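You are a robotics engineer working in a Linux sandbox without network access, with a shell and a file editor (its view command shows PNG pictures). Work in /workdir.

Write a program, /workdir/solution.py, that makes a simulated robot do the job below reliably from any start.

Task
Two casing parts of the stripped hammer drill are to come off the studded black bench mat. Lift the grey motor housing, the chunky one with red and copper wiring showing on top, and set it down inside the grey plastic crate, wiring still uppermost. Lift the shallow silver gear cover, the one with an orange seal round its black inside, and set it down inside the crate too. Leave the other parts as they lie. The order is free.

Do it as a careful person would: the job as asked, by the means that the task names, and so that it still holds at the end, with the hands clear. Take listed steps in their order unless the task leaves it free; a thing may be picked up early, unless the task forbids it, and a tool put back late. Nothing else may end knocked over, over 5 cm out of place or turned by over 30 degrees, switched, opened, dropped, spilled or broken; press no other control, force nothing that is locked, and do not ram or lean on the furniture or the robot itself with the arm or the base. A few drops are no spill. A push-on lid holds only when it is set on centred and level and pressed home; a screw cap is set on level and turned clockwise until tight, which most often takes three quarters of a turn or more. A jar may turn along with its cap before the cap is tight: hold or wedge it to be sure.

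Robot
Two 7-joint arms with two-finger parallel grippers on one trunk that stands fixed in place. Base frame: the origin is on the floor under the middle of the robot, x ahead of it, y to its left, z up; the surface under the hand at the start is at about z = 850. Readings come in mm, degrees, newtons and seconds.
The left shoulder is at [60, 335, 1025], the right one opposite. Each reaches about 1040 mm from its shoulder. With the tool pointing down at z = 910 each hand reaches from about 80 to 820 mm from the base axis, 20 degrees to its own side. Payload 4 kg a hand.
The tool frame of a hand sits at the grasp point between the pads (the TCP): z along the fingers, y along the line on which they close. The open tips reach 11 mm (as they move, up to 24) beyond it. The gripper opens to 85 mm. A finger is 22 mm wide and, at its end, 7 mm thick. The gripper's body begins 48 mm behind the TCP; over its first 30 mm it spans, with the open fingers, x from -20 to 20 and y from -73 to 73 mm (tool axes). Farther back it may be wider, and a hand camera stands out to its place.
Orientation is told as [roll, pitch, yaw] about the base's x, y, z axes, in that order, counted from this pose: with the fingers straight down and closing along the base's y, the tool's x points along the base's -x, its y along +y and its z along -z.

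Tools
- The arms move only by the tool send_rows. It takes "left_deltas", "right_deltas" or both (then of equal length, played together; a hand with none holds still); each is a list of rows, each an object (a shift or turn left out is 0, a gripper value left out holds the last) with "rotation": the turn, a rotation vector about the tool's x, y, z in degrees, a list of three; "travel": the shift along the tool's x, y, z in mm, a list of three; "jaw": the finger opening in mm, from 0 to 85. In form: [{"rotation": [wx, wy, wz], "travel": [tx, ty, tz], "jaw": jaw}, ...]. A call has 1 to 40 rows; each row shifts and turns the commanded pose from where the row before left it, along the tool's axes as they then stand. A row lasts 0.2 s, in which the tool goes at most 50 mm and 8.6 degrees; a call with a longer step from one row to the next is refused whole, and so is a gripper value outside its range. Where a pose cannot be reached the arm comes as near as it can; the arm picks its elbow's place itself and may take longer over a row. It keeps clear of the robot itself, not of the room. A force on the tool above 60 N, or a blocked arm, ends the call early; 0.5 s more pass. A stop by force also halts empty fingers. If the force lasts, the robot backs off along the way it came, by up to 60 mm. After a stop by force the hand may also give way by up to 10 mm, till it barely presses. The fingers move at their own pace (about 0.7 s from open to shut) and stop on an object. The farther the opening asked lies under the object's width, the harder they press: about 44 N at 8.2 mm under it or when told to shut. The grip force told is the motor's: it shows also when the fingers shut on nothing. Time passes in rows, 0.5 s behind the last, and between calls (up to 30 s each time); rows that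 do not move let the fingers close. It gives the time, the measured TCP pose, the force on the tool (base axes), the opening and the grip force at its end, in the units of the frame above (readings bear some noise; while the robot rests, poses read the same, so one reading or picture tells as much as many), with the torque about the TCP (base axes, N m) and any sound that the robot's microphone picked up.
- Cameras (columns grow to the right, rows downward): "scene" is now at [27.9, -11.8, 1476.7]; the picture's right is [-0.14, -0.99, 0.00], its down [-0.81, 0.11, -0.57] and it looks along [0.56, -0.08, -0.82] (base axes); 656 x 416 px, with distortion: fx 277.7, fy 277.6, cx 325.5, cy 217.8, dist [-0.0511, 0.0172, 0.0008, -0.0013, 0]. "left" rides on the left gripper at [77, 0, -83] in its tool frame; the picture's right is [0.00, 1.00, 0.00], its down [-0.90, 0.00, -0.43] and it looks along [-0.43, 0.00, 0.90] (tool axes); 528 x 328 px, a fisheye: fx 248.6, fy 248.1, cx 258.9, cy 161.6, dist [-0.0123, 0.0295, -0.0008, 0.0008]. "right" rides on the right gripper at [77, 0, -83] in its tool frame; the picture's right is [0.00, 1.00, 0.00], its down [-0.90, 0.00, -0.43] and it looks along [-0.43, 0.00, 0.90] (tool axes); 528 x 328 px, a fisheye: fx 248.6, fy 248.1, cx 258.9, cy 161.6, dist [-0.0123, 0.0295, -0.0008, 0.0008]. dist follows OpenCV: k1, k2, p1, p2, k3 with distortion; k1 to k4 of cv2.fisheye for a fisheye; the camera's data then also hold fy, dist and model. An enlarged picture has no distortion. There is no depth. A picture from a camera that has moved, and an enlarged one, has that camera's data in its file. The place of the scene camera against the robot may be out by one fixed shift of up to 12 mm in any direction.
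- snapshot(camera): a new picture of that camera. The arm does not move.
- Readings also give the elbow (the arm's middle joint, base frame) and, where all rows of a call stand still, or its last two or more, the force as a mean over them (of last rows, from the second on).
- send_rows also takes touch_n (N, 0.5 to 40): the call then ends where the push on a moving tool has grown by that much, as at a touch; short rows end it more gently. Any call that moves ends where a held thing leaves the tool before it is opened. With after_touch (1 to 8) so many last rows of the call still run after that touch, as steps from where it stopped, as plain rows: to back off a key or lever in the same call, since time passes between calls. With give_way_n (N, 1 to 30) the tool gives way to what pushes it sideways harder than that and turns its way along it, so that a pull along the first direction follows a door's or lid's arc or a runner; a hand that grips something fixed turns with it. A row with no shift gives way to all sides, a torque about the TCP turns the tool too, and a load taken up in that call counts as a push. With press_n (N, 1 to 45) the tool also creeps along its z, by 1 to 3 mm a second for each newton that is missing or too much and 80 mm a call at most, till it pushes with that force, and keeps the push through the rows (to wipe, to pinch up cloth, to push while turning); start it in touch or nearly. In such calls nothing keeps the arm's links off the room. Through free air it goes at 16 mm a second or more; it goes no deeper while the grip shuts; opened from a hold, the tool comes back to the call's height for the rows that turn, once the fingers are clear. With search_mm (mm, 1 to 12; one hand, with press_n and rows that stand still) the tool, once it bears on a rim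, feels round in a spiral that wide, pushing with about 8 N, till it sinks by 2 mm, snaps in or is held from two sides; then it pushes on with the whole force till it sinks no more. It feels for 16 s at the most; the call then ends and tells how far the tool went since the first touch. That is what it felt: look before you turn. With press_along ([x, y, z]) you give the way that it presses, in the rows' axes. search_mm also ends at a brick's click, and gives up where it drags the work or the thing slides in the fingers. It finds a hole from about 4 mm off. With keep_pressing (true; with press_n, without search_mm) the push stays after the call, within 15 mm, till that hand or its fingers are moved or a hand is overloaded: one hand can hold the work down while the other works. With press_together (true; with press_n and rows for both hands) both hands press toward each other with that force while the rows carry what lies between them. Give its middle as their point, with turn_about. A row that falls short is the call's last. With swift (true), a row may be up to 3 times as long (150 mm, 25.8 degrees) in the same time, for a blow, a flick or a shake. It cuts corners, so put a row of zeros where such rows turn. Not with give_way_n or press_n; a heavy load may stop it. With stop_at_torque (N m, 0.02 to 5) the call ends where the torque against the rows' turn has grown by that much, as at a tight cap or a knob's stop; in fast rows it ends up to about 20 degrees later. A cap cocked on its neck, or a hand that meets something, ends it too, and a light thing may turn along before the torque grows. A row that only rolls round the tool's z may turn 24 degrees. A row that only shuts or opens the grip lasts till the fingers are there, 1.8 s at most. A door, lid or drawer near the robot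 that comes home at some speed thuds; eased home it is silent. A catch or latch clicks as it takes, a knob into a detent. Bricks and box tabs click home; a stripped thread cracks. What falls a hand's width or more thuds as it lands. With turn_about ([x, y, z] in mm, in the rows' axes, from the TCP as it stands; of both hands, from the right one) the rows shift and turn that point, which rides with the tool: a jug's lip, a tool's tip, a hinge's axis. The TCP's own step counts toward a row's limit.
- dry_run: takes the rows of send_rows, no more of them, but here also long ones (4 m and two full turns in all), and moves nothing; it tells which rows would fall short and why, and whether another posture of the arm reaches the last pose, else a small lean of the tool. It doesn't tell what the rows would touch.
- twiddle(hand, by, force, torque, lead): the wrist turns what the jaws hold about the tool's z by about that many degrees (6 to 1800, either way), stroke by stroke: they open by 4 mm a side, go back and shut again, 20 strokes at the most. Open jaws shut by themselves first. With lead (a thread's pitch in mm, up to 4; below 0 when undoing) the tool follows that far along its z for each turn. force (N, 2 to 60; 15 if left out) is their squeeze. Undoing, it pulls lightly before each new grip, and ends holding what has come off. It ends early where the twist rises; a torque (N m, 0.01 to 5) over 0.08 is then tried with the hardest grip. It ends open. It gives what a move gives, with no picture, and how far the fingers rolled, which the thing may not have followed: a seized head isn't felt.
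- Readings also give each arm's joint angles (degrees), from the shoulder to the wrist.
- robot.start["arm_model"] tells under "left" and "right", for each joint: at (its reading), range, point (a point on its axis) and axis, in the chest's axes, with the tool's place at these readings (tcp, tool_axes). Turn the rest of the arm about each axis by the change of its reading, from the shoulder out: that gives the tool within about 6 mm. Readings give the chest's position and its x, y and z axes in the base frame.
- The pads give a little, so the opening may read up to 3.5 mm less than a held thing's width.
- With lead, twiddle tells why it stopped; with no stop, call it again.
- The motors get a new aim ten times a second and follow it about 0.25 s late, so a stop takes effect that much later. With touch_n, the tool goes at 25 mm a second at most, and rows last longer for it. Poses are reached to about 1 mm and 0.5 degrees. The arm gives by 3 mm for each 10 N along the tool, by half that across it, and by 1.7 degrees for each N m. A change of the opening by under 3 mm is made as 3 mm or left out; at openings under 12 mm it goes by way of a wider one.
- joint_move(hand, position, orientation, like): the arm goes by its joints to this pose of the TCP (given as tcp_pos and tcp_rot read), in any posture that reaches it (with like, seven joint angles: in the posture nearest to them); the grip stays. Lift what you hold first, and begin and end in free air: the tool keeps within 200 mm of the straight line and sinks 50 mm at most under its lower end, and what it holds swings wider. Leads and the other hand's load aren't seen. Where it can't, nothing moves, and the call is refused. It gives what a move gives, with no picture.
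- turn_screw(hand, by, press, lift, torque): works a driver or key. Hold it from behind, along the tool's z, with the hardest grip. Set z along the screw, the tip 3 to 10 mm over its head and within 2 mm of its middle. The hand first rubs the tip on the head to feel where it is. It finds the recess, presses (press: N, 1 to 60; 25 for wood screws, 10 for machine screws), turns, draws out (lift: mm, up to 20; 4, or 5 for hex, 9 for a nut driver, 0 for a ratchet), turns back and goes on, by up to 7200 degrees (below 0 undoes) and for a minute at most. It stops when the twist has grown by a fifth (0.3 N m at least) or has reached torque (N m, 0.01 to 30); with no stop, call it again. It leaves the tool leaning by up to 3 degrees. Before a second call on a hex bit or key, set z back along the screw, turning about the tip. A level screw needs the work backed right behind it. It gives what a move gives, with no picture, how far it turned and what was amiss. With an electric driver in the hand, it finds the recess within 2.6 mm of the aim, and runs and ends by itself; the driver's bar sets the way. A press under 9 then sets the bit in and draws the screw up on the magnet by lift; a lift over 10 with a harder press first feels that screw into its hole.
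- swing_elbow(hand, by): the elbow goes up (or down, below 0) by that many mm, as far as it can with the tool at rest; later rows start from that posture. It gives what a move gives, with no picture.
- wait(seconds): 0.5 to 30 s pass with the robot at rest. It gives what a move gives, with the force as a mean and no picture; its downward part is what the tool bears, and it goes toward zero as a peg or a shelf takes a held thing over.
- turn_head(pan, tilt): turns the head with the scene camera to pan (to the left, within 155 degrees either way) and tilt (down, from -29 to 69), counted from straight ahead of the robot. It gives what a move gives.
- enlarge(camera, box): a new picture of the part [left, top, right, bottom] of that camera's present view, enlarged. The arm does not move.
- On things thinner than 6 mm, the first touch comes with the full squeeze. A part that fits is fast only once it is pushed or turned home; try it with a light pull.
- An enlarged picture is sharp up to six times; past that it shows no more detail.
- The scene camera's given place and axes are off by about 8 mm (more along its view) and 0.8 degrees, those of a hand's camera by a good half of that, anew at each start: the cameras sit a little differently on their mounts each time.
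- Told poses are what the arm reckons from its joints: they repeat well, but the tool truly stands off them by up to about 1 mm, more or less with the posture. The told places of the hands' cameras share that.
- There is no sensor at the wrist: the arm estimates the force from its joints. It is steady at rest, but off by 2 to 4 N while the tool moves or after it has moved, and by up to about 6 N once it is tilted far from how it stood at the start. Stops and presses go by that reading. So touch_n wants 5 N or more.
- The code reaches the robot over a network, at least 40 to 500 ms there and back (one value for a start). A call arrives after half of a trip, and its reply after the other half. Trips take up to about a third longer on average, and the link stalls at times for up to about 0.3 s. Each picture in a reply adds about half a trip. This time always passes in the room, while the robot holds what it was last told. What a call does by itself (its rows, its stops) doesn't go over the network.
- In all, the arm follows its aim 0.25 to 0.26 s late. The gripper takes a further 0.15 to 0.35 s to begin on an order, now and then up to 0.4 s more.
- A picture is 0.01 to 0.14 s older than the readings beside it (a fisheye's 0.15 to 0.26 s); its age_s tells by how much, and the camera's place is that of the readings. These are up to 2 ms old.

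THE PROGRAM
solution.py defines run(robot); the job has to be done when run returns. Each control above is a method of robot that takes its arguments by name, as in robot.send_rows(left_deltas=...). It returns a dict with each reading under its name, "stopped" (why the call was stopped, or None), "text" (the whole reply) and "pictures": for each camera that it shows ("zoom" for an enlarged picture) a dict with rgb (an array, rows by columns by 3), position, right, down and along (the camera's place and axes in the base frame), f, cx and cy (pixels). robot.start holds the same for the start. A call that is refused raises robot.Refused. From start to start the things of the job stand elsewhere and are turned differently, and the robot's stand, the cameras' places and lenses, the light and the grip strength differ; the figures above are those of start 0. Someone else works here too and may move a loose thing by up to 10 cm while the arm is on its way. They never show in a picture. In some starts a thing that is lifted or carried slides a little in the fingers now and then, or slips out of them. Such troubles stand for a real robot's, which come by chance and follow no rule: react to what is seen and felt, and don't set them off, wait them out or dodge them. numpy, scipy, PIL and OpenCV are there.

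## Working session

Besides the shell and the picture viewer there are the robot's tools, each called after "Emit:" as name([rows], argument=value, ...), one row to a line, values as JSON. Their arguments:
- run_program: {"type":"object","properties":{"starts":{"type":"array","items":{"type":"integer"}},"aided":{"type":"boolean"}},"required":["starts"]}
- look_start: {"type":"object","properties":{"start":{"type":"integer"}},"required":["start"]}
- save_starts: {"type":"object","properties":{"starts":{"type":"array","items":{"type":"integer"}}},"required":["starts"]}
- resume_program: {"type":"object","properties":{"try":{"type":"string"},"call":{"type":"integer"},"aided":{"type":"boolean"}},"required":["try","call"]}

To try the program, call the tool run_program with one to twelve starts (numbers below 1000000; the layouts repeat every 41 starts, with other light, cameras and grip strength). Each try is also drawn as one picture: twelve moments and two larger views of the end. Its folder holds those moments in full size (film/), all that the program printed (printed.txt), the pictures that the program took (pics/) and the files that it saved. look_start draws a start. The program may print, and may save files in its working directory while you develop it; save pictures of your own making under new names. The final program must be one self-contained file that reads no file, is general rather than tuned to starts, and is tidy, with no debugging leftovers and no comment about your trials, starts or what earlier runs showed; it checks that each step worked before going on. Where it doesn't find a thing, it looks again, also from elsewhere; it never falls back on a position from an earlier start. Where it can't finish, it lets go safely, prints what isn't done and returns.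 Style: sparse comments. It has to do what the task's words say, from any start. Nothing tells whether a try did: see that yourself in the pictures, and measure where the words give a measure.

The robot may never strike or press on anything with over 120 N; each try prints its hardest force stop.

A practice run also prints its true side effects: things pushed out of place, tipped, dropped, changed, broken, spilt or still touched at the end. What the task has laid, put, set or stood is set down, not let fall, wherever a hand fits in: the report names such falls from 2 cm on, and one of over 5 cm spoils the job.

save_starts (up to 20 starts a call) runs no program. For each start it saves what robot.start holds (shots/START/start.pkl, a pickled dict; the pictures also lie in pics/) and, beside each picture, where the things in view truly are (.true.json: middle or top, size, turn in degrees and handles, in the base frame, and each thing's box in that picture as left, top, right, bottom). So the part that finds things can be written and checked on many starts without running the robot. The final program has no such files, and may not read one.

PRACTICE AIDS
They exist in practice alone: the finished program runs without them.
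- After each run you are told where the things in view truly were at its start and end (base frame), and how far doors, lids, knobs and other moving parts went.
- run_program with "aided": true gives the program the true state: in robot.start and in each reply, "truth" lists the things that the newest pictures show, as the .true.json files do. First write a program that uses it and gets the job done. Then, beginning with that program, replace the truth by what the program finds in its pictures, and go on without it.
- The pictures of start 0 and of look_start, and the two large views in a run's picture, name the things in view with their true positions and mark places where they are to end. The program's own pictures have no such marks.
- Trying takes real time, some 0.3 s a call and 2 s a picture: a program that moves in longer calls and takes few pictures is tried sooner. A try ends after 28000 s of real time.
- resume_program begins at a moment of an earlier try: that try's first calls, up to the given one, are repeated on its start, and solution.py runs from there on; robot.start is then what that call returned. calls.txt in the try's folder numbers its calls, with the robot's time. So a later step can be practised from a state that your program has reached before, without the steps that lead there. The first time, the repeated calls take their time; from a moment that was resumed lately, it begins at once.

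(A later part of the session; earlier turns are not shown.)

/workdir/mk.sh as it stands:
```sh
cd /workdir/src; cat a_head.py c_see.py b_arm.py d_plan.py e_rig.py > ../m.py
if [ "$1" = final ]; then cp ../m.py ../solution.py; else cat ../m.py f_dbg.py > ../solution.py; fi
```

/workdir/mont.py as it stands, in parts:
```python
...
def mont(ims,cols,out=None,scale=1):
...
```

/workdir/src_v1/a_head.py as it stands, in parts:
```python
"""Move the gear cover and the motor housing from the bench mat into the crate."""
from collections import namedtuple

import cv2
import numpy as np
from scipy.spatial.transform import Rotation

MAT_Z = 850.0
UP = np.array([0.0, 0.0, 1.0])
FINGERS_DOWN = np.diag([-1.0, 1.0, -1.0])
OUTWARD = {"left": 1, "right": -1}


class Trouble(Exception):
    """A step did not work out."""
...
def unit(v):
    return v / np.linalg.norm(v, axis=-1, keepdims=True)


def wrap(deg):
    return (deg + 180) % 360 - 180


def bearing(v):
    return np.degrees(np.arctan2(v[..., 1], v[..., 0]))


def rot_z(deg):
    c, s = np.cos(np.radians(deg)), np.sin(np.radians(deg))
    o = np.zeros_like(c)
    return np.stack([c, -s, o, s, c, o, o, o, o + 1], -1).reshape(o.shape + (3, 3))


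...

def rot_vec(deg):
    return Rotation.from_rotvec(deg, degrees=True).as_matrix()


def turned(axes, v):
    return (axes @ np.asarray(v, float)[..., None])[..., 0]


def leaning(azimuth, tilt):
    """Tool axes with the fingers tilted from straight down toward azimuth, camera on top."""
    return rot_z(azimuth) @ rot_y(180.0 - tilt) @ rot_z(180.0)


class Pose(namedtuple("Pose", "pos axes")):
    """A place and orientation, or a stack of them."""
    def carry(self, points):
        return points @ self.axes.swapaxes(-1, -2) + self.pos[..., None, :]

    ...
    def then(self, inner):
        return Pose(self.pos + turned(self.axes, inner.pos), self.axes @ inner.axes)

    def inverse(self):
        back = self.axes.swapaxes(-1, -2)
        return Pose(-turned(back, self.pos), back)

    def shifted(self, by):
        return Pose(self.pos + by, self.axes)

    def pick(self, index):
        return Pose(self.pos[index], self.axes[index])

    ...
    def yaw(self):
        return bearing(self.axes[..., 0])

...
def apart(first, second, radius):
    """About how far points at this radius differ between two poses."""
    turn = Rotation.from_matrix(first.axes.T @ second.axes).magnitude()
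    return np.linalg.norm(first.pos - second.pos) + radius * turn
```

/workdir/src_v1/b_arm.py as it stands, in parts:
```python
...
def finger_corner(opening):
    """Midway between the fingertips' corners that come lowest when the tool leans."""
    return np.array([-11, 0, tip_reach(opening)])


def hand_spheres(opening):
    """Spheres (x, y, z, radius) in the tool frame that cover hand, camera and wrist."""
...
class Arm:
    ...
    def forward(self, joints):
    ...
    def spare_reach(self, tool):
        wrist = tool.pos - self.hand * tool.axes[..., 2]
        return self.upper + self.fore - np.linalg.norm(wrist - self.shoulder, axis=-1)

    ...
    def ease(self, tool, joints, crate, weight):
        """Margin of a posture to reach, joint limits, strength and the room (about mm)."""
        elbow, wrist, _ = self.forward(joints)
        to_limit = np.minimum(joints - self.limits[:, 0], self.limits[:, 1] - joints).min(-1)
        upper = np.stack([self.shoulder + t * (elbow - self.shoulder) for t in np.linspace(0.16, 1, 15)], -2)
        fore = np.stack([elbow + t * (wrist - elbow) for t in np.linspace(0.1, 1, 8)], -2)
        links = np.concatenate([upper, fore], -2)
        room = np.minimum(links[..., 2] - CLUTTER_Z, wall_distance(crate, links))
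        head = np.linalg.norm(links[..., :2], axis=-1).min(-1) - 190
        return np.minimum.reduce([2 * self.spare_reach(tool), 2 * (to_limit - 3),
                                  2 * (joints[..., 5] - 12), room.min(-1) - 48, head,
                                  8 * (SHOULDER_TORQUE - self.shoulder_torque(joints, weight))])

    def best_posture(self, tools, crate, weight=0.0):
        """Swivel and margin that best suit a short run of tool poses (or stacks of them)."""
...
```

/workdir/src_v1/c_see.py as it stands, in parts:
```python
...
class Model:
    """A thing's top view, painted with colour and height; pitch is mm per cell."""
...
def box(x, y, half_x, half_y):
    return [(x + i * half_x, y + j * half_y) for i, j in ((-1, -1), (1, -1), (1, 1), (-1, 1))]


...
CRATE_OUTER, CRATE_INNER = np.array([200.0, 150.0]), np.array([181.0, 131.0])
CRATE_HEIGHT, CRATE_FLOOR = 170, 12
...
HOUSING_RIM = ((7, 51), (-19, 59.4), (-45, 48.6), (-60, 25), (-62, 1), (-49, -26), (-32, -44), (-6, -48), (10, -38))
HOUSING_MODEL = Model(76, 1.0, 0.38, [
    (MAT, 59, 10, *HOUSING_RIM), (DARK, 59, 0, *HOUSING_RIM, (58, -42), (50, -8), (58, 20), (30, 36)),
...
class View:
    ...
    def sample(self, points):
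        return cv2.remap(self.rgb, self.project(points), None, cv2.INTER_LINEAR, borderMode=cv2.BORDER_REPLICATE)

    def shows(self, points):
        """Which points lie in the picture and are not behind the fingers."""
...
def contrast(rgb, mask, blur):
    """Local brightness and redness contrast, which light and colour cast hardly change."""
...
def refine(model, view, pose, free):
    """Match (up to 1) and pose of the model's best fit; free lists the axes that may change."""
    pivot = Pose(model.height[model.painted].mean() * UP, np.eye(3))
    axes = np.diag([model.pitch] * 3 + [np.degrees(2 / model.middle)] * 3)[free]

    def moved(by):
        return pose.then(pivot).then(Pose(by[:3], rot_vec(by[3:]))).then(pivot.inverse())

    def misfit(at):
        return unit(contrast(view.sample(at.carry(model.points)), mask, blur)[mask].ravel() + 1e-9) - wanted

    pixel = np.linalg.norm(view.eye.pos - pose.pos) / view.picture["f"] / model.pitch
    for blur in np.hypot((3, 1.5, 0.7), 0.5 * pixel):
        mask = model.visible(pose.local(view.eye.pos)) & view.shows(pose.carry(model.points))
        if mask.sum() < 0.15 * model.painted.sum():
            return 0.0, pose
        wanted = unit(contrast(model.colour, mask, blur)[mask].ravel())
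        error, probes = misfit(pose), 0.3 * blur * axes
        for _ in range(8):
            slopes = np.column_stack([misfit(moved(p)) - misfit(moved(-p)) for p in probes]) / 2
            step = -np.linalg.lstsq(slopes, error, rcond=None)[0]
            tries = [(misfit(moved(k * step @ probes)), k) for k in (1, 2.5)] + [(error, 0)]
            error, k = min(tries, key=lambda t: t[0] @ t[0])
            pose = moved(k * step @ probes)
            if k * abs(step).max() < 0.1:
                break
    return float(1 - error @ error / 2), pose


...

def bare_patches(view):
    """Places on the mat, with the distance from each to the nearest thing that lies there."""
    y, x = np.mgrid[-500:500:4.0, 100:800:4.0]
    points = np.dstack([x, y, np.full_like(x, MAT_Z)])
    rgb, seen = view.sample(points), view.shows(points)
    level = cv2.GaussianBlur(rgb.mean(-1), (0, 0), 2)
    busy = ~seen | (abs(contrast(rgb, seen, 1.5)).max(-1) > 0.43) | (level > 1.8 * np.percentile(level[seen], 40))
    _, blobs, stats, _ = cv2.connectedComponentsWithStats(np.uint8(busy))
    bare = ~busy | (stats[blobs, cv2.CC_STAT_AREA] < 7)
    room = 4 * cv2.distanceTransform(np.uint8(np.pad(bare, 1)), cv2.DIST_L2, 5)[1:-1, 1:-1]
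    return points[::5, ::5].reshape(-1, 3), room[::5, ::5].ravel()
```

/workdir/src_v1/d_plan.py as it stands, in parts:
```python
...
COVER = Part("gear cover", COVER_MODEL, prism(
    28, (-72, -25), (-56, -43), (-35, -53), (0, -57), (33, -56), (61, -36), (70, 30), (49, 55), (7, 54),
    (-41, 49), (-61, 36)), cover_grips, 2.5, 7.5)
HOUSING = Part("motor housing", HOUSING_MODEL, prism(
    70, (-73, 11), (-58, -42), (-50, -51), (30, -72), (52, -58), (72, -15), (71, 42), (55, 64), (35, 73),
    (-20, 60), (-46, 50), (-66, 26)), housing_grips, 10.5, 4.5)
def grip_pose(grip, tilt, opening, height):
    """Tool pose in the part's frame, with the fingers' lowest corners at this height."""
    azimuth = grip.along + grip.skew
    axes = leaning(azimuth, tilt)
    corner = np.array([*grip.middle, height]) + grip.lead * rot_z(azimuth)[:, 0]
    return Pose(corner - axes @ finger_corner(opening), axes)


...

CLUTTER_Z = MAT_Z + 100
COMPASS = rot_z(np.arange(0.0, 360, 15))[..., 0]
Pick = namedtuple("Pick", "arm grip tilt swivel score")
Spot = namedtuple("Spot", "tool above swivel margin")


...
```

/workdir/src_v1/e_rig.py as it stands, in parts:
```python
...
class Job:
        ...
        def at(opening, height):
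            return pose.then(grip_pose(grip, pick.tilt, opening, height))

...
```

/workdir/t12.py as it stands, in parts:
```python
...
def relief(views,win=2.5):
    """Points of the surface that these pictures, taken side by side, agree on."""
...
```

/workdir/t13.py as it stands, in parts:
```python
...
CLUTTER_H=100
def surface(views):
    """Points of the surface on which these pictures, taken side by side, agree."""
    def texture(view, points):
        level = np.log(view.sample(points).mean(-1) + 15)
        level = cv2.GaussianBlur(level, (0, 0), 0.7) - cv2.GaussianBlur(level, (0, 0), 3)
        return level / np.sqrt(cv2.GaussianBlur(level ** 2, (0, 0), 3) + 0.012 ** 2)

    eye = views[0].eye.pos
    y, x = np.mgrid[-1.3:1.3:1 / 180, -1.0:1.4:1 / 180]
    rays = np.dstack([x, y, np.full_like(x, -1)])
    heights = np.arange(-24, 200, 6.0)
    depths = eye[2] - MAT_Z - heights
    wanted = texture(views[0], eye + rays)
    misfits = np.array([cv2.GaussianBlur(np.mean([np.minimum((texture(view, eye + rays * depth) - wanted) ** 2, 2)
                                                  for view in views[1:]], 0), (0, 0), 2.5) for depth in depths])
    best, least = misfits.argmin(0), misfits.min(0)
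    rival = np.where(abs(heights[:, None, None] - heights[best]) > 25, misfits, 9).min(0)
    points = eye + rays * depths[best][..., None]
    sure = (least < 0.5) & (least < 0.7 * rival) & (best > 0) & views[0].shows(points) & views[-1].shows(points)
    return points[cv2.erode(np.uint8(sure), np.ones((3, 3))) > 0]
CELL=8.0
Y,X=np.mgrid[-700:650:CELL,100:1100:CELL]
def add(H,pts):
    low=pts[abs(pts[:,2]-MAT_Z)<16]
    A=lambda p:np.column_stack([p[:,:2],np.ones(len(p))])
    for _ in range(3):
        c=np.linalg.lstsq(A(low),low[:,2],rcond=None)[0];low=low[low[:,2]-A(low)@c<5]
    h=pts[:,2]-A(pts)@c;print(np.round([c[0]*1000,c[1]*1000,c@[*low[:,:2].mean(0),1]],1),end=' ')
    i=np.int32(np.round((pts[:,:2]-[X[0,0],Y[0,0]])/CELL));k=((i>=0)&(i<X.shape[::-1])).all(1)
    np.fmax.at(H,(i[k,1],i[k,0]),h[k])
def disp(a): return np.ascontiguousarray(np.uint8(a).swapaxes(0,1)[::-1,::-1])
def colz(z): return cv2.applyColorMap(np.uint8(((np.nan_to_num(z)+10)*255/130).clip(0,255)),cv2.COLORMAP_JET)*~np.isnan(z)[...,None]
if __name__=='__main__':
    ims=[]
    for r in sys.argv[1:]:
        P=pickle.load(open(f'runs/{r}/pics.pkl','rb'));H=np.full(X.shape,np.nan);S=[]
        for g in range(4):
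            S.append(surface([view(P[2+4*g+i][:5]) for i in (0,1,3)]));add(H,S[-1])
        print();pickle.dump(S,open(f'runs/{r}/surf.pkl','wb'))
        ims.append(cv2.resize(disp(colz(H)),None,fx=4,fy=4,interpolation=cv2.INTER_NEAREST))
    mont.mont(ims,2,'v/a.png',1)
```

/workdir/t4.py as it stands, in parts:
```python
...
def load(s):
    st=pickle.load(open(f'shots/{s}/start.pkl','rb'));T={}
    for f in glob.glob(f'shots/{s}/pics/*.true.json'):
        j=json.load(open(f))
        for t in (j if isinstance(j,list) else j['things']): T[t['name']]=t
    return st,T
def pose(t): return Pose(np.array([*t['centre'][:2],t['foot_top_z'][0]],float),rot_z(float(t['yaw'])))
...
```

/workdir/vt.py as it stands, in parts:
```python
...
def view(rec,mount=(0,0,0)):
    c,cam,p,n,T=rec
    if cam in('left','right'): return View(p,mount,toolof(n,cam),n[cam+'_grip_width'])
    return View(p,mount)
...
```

```bash
cd /workdir && python - <<'E'
import re
def sub(path,old,new):
    s=open(path).read();assert s.count(old)==1,(path,old,s.count(old));open(path,'w').write(s.replace(old,new))
A,C,B,D='src/a_head.py','src/c_see.py','src/b_arm.py','src/d_plan.py'
sub(A,'''from collections import namedtuple

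import cv2
import numpy as np
from scipy.spatial.transform import Rotation

MAT_Z = 850.0
''','''from collections import namedtuple

import cv2
import numpy as np
from scipy import ndimage, sparse
from scipy.sparse.csgraph import dijkstra
from scipy.spatial.transform import Rotation

MAT_Z = 850.0
CLUTTER_HEIGHT = 100.0
''')
sub(A,'''    turn = Rotation.from_matrix(first.axes.T @ second.axes).magnitude()
    return np.linalg.norm(first.pos - second.pos) + radius * turn
''','''    turn = np.linalg.norm(first.axes - second.axes, axis=(-2, -1)) / np.sqrt(2)
    return np.linalg.norm(first.pos - second.pos, axis=-1) + radius * turn


def gaps(first, second):
    """Gaps between two convex outlines (or stacks of them), seen from above."""
    return ((second @ COMPASS.T).min(-2) - (first @ COMPASS.T).max(-2)).max(-1)
''')
sub(A,'''def rot_vec(deg):''','''def rot_vec(deg):''')
sub(A,'''def turned(axes, v):''','''COMPASS = rot_z(np.arange(0.0, 360, 15))[..., 0]


def turned(axes, v):''')
s=open(C).read();s=s[:s.index('def bare_patches')]+'''def surface(views):
    """Points (x, y, height over the mat) on which these pictures, taken side by side, agree."""
    def texture(view, points):
        level = np.log(view.sample(points).mean(-1) + 15)
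        level = cv2.GaussianBlur(level, (0, 0), 0.7) - cv2.GaussianBlur(level, (0, 0), 3)
        return level / np.sqrt(cv2.GaussianBlur(level ** 2, (0, 0), 3) + 0.012 ** 2)

    def misfit(depth):
        errors = [np.minimum((texture(view, eye + rays * depth) - wanted) ** 2, 2) for view in views[1:]]
        return cv2.GaussianBlur(np.mean(errors, 0), (0, 0), 2.5)

    eye = views[0].eye.pos
    y, x = np.mgrid[-1.3:1.3:1 / 180, -1.0:1.4:1 / 180]
    rays = np.dstack([x, y, np.full_like(x, -1)])
    wanted, depths = texture(views[0], eye + rays), eye[2] - MAT_Z - np.arange(-30, 200, 6.0)
    misfits = np.array([misfit(depth) for depth in depths])
    best, least = misfits.argmin(0), misfits.min(0)
    rival = np.where(abs(depths[:, None, None] - depths[best]) > 25, misfits, 9).min(0)
    points = eye + rays * depths[best][..., None]
    seen = views[0].shows(points) & views[-1].shows(points)
    sure = ndimage.binary_erosion(seen & (least < 0.5) & (least < 0.7 * rival) & (best > 0), np.ones((3, 3)))
    x, y, z = points[sure].T
    plane, height = np.column_stack([x, y, np.ones_like(x)]), z - MAT_Z
    for above in (16, 5, 5):
        mat = (height < above) & (height > -18)
        height = z - plane @ np.linalg.lstsq(plane[mat], z[mat], rcond=None)[0]
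    # Screws and the like are too low to measure, but light against the mat.
    light = contrast(views[0].sample(points), seen, 2.5)[sure][:, 0] > 0.5
    return np.column_stack([x, y, np.maximum(height, 15 * light)])[height > -12]


class Relief:
    """How high things stand on the mat, cell by cell."""

    CELL = 8.0
    PLACES = np.moveaxis(np.mgrid[100:1100:CELL, -700:650:CELL, MAT_Z:MAT_Z + 1][..., 0], 0, -1)

    def __init__(self, heights):
        self.heights = heights

    @classmethod
    def measured(cls, points, left_out):
        """The relief of these points without the outlined things; what was not seen counts as high."""
        heights = np.full(cls.PLACES.shape[:2], np.nan)
        np.fmax.at(heights, cls.cells(points), points[:, 2])
        for outline in left_out:
            heights[cls.within(outline, 20)] = 0
        distance, nearest = ndimage.distance_transform_edt(np.isnan(heights), return_indices=True)
        return cls(ndimage.median_filter(np.where(distance < 5, heights[tuple(nearest)], CLUTTER_HEIGHT), 3))

    @classmethod
    def cells(cls, points):
        index = np.rint((points - cls.PLACES[0, 0]) / cls.CELL).astype(int)
        return tuple(index[..., k].clip(0, cls.PLACES.shape[k] - 1) for k in (0, 1))

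    @classmethod
    def within(cls, outline, margin):
        return gaps(cls.PLACES[..., None, :], outline) < margin

    def including(self, outline):
        return Relief(np.maximum(self.heights, self.within(outline, 4) * (outline[:, 2].max() - MAT_Z)))

    def highest(self, points, radius):
        size = 2 * round(radius / self.CELL) + 1
        return cv2.dilate(self.heights, cv2.getStructuringElement(cv2.MORPH_ELLIPSE, (size, size)))[self.cells(points)]

    def bare_radius(self, points):
        return self.CELL * ndimage.distance_transform_edt(self.heights < 12)[self.cells(points)]
'''
open(C,'w').write(s)
sub(C,'''    return float(1 - error @ error / 2), pose''','''    return float(1 - error @ error / 2 - max(0.35 - mask.sum() / model.painted.sum(), 0)), pose''')
sub(C,'HOUSING_MODEL = Model(76, 1.0, 0.38,','HOUSING_MODEL = Model(76, 1.0, 0.43,')
sub(B,'''        room = np.minimum(links[..., 2] - CLUTTER_Z, wall_distance(crate, links))
''','''        room = np.minimum(links[..., 2] - CLUTTER_Z, wall_distance(crate, links)) - np.repeat([58, 48], [15, 8])
''')
sub(B,'room.min(-1) - 48, head','room.min(-1), head')
s=open(D).read();s=s[:s.index('CLUTTER_Z = MAT_Z + 100')]+'''CLUTTER_Z, RIM_Z = MAT_Z + CLUTTER_HEIGHT, MAT_Z + CRATE_HEIGHT
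Pick = namedtuple("Pick", "arm grip tilt swivel score")
Spot = namedtuple("Spot", "rest margin risk")


def crate_gap(crate, points):
    """How far outside the crate these points lie, seen from above."""
    return np.linalg.norm(np.maximum(abs(crate.local(points)[..., :2]) - CRATE_OUTER, 0), axis=-1)


def depth_in_crate(crate, points):
    return (CRATE_INNER - abs(crate.local(points)[..., :2])).min(-1)


def wall_distance(crate, points):
    beside = np.maximum(crate_gap(crate, points), depth_in_crate(crate, points))
    return np.hypot(beside, np.maximum(points[..., 2] - RIM_Z, 0))


def hand_clearance(tool, opening, crate):
    spheres = hand_spheres(opening)
    return (wall_distance(crate, tool.carry(spheres[:, :3])) - spheres[:, 3]).min(-1)


def hand_headroom(tool, opening, relief):
    spheres = hand_spheres(opening)
    centres = tool.carry(spheres[:, :3])
    return (centres[..., 2] - spheres[:, 3] - MAT_Z - relief.highest(centres, 16)).min(-1)


def backed_off(tool, distance):
    return tool.shifted(-distance * tool.axes[..., 2])


def within_reach(arm, tool, spare):
    """The tool pose, drawn toward the shoulder as far as the arm's length demands."""
    inward = unit((arm.shoulder - tool.pos + arm.hand * tool.axes[:, 2]) * [1, 1, 0])
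    steps = np.arange(0.0, 400, 2)[:, None] * inward
    return tool.shifted(steps[np.argmax(arm.spare_reach(tool.shifted(steps)) >= spare)])


def askew(arm, tool):
    """How far the tool is turned from facing away from the shoulder."""
    return wrap(bearing(tool.axes[..., 0] + tool.axes[..., 2]) - bearing(tool.pos - arm.shoulder))


def plan_picks(arm, part, pose, crate, relief, misses):
    """Ways in which this arm can take the part, best first; misses are tool poses that came to nothing."""
    grips, tilts = zip(*[(grip, tilt) for tilt in np.arange(10.0, 56, 2) for grip in part.grips(tilt)])
    local = [grip_pose(g, t, g.width, g.floor) for g, t in zip(grips, tilts)]
    tool = pose.then(Pose(*map(np.array, zip(*local))))
    run = [tool, tool.shifted(30 * UP), backed_off(tool.shifted(30 * UP), 70)]
    swivel, margin = arm.best_posture(run, crate, part.weight)
    margin = np.minimum.reduce([margin] + [hand_clearance(t, 60, crate) for t in run])
    doubt = np.clip(-hand_headroom(tool, grips[0].opening, relief), 0, 30)
    doubt += sum(18 * np.maximum(1 - apart(tool, miss, 100) / 50, 0) for miss in misses)
    picks = [Pick(arm, g, t, s, min(m, 24) - 0.8 * max(t - 22, 0) - 0.2 * t - 0.1 * abs(s) - g.cost - d)
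             for g, t, s, m, d in zip(grips, tilts, swivel, margin, doubt) if m > 2]
    return sorted(picks, key=lambda pick: -pick.score)


def rests_at(places, z):
    """Upright poses from rows of x, y and yaw."""
    return Pose(np.column_stack([places[:, :2], np.full(len(places), z)]), rot_z(places[:, 2]))


def lattice(*axes):
    return np.stack(np.meshgrid(*axes, indexing="ij"), -1).reshape(-1, len(axes)).astype(float)


def crate_room(crate, outlines, taken):
    """Room round these outlines in the crate, beside what is taken or else leaving room for the other part."""
    room = depth_in_crate(crate, outlines).min(-1)
    if taken is not None:
        return np.minimum(room, gaps(outlines, taken))
    radius, margin = 80, 28
    corners = box(0, 0, *(CRATE_INNER - radius - margin))
    left_free = np.max([gaps(outlines, crate.carry(radius * COMPASS + [x, y, 0])) for x, y in corners], 0)
    return np.minimum(room, left_free)


def plan_spot(arm, hold, rests, room, risk, crate):
    """The best of these resting poses for the held part, given the room round each and the risk of getting there."""
    def worth(margin):
        return np.interp(margin, [0, 12, 30], [-40, 12, 30]) - 0.2 * risk[keep] - 0.03 * turn[keep]

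    tools = rests.then(hold.level.inverse())
    turn = abs(askew(arm, tools))
    keep = np.flatnonzero((room > 2) & (turn < 125) & (arm.spare_reach(tools) > 3) & (risk < 2500))
    if not len(keep):
        return Spot(None, -99, np.inf)
    room = room.copy()
    room[keep] = np.minimum(room[keep], hand_clearance(tools.pick(keep), hold.grip.opening, crate))
    keep = keep[np.argsort(-worth(room[keep]))[:2500]]
    tool = tools.pick(keep)
    margin = np.minimum(room[keep], arm.best_posture([tool, tool.shifted(50 * UP)], crate, hold.part.weight)[1])
    best = np.argmax(worth(margin))
    return Spot(rests.pick(keep[best]), margin[best], risk[keep[best]])


class Ways:
    """The safest ways for a held part: low, short, and over as little as can be, should it fall."""

    STEP, CORNER, SHAPE = np.array([25.0, 25.0, 15.0]), np.array([150.0, -625.0, 0.0]), (38, 47, 24)

    def __init__(self, arm, hold, tool, crate, relief):
        self.arm, self.hold, self.crate, self.relief = arm, hold, crate, relief
        here = tool.then(hold.level)
        self.nodes = lattice(*map(range, self.SHAPE)) * self.STEP + self.CORNER
        start = self.node(here)
        self.nodes += [*here.pos[:2], here.yaw] - self.nodes[start]
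        rests = rests_at(self.nodes, MAT_Z)
        tools = rests.then(hold.level.inverse()).shifted(self.lifts(rests)[:, None] * UP)
        near = (arm.spare_reach(tools) > -50) & (abs(askew(arm, tools)) < 135)
        margin = np.full(len(near), -200.0)
        margin[near] = arm.best_posture([tools.pick(near)], crate, hold.part.weight)[1]
        toll = 0.12 + np.maximum(6 - margin, 0) / 3 + 1.5 * (wall_distance(crate, rests.carry(hold.part.hull)).min(-1) < 14)
        toll += np.mean([np.interp(relief.highest(rests.pos, r), [11, 15, 45], [0, 0.2, 1]) for r in (45, 65, 85)], 0)
        moves = np.int32(lattice(*[(-1, 0, 1)] * 3))
        index = np.arange(len(toll)).reshape(self.SHAPE)
        ends = np.stack([np.roll(index, move, (0, 1, 2)).ravel() for move in moves], 1)
        risks = toll[ends] * np.linalg.norm(moves * self.STEP, axis=1)
        graph = sparse.csr_matrix((risks.ravel(), ends.ravel(), np.arange(0, ends.size + 1, len(moves))))
        self.risks, self.previous = dijkstra(graph, indices=start, return_predecessors=True)

    def node(self, rest):
        place = np.stack([rest.pos[..., 0], rest.pos[..., 1], rest.yaw], -1)
        index = np.rint((place - self.nodes[0]) / self.STEP).astype(int)
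        return np.ravel_multi_index(index.T, self.SHAPE, ("clip", "clip", "wrap"))

    def risk(self, rests):
        return self.risks[self.node(rests)]

    def lifts(self, rests):
        """How far over these resting poses part and hand pass clear of the crate and of what lies about."""
        tools = rests.then(self.hold.level.inverse())
        spheres = np.vstack([hand_spheres(self.hold.grip.opening), np.pad(self.hold.load, ((0, 0), (0, 1)))])
        centres, radii = tools.carry(spheres[:, :3]), spheres[:, 3]
        lowest = centres[..., 2] - radii
        over_crate = np.where(crate_gap(self.crate, centres) < radii + 25, RIM_Z + 28 - lowest, 0).max(-1)
        return np.maximum(over_crate, MAT_Z + 32 + self.relief.highest(rests.pos, 95) - lowest.min(-1))

    def route(self, rest):
        """Resting poses under the way from the start to this one."""
        chain = [self.node(rest)]
        while self.previous[chain[-1]] >= 0:
            chain.append(self.previous[chain[-1]])
        path = np.vstack([self.nodes[chain[-1]], self.nodes[chain[-2:0:-1]], [*rest.pos[:2], rest.yaw]])
        path[:, 2] = np.unwrap(path[:, 2], period=360)
        for _ in range(2):
            path[1:-1] = (path[:-2] + 2 * path[1:-1] + path[2:]) / 4
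        return rests_at(path, MAT_Z)

    def tools(self, route):
        """Tool poses along a route, rising in good time."""
        steps = np.arange(len(route.pos))
        lifts = (self.lifts(route) - self.STEP[0] * abs(steps[:, None] - steps)).max(1)
        tools = route.then(self.hold.level.inverse()).shifted(lifts[:, None] * UP)
        return [within_reach(self.arm, tools.pick(i), 6) for i in steps]


def plan_travel(arm, joints, goal, swivel, crate, opening):
    """Joint postures that lead the empty hand to the goal, over the clutter and past the crate."""
    start = arm.forward(joints)[2]
    ends = [t.pos - arm.shoulder for t in (start, goal)]
    turn = [bearing(e) for e in ends]
    radius = [np.hypot(*e[:2]) for e in ends]
    skew = [askew(arm, t) for t in (start, goal)]
    tilt = [180 - t.tilt for t in (start, goal)]
    options = []
    for legs, rise in ((1, 0), (2, 0), (2, 40), (3, 0), (3, 40), (3, 80), (4, 0), (4, 60), (4, 110), (5, 170)):
        stops = [joints]
        for t in np.arange(1, legs) / legs:
            a, r, s, k, z = (v[0] + t * (v[1] - v[0]) for v in (turn, radius, skew, tilt, [e[2] for e in ends]))
            tool = within_reach(arm, Pose(arm.shoulder + rot_z(a) @ [r, 0, z + rise], leaning(a + s, k)), 15)
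            stops.append(arm.inverse(tool, arm.best_posture([tool], crate)[0]))
        stops.append(arm.inverse(goal, swivel))
        path = np.concatenate([np.linspace(a, b, 12) for a, b in zip(stops, stops[1:])])
        tools = arm.forward(path)[2]
        room = np.minimum.reduce([tools.carry(finger_corner(opening)[None])[:, 0, 2] - CLUTTER_Z + 15,
                                  hand_clearance(tools, opening, crate), arm.ease(tools, path, crate, 0) + 10])
        options.append((room.min() - min(20, room[0] - 3, room[-1] - 3), stops[1:]))
        if options[-1][0] >= 0:
            break
    shortfall, stops = max(options, key=lambda option: option[0])
    if shortfall < -14:
        raise Trouble("there is no clear way for the arm")
    return stops
'''
open(D,'w').write(s)
E
sh mk.sh; cat > t14.py <<'E'
from vt import *
from t4 import load,pose
import sys
from t13 import disp,colz
def crate_outline(c): return c.carry(np.array([(x,y,0) for x,y in box(0,0,*CRATE_OUTER)],float))
if __name__=='__main__':
    ims=[]
    for s in (0,13,8,19):
        P=pickle.load(open(f'runs/032_start{s}/pics.pkl','rb'));t=time.time()
        pts=np.vstack([surface([view(P[2+4*g+i][:5]) for i in (0,1,3)]) for g in range(4)])
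        pickle.dump(pts,open(f'runs/032_start{s}/surf.pkl','wb'))
        st,T=load(s)
        R=Relief.measured(pts,[pose(T[p.name]).carry(p.hull) for p in(COVER,HOUSING)]+[crate_outline(pose(T['finished-work crate']))]);print(time.time()-t)
        im=disp(colz(R.heights.T));b=R.bare_radius(R.PLACES).T>92;im[disp(b)>0]=(255,255,255)
        ims.append(cv2.resize(im,None,fx=4,fy=4,interpolation=cv2.INTER_NEAREST))
    mont.mont(ims,2,'v/a.png',1)
E
python t14.py
```

```text
6.2555601596832275
7.639733552932739
6.409316539764404
6.486210107803345
```

View /workdir/v/a.png

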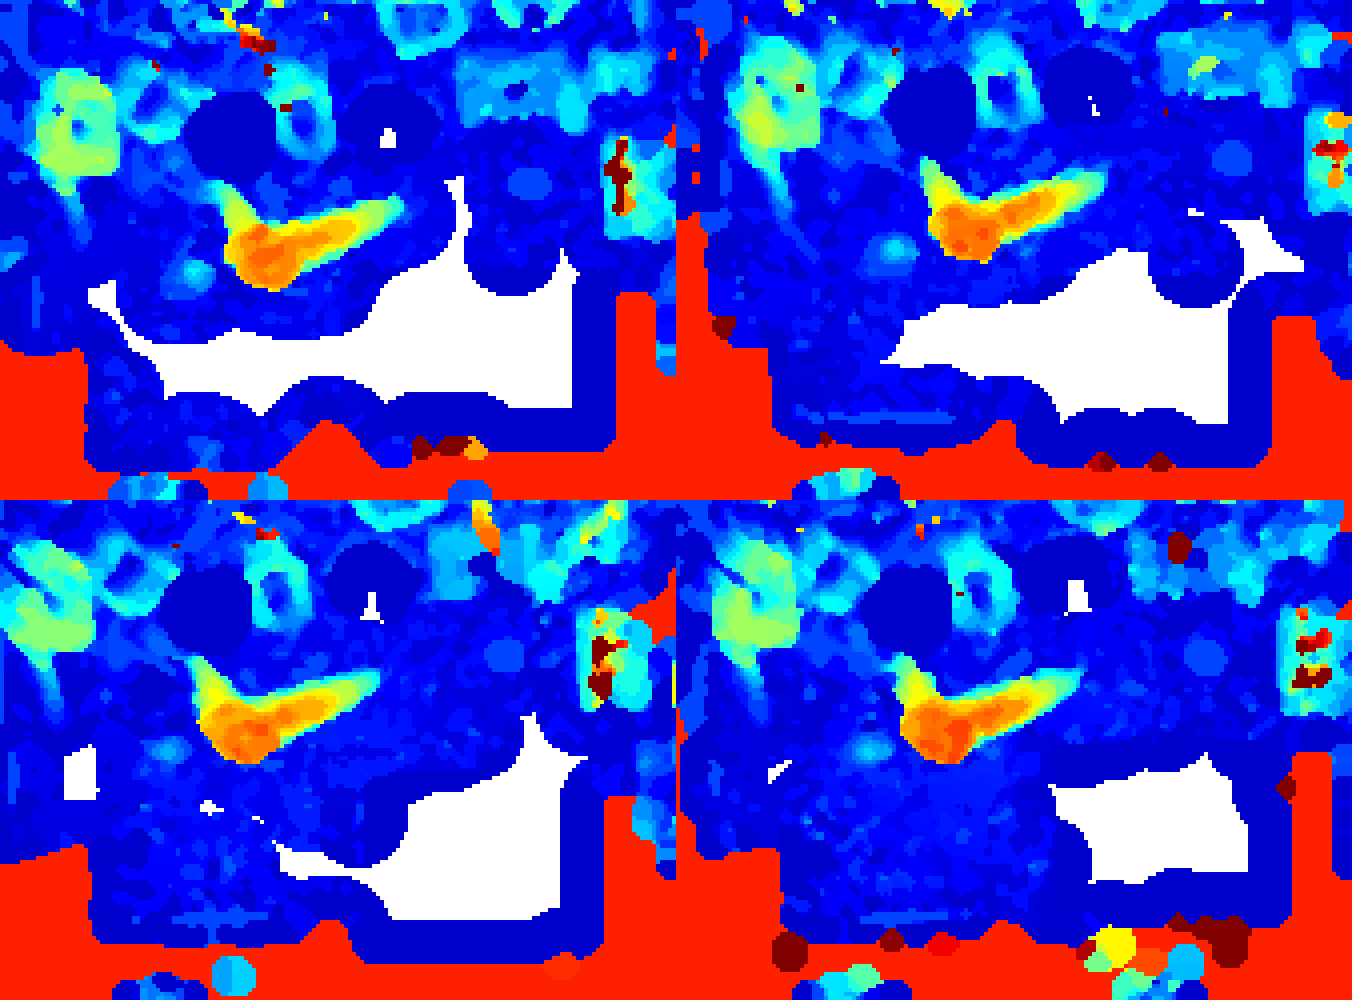

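```bash
cd /workdir && python - <<'E'
def sub(path,old,new):
    s=open(path).read();assert s.count(old)==1,(path,old,s.count(old));open(path,'w').write(s.replace(old,new))
sub('src/c_see.py','''        np.fmax.at(heights, cls.cells(points), points[:, 2])
''','''        cells = np.ravel_multi_index(cls.cells(points), heights.shape)
        filled = np.flatnonzero(np.bincount(cells) > 1)
        heights.flat[filled] = ndimage.median(points[:, 2], cells, filled)
''')
sub('src/c_see.py','''        return cls(ndimage.median_filter(np.where(distance < 5, heights[tuple(nearest)], CLUTTER_HEIGHT), 3))''',
'''        heights = np.where(distance < 5, heights[tuple(nearest)], CLUTTER_HEIGHT).clip(0, CLUTTER_HEIGHT)
        return cls(ndimage.median_filter(heights, 3))''')
E
sh mk.sh; python t14.py
```

```text
5.946538686752319
5.819449424743652
5.854378938674927
9.360236644744873
```

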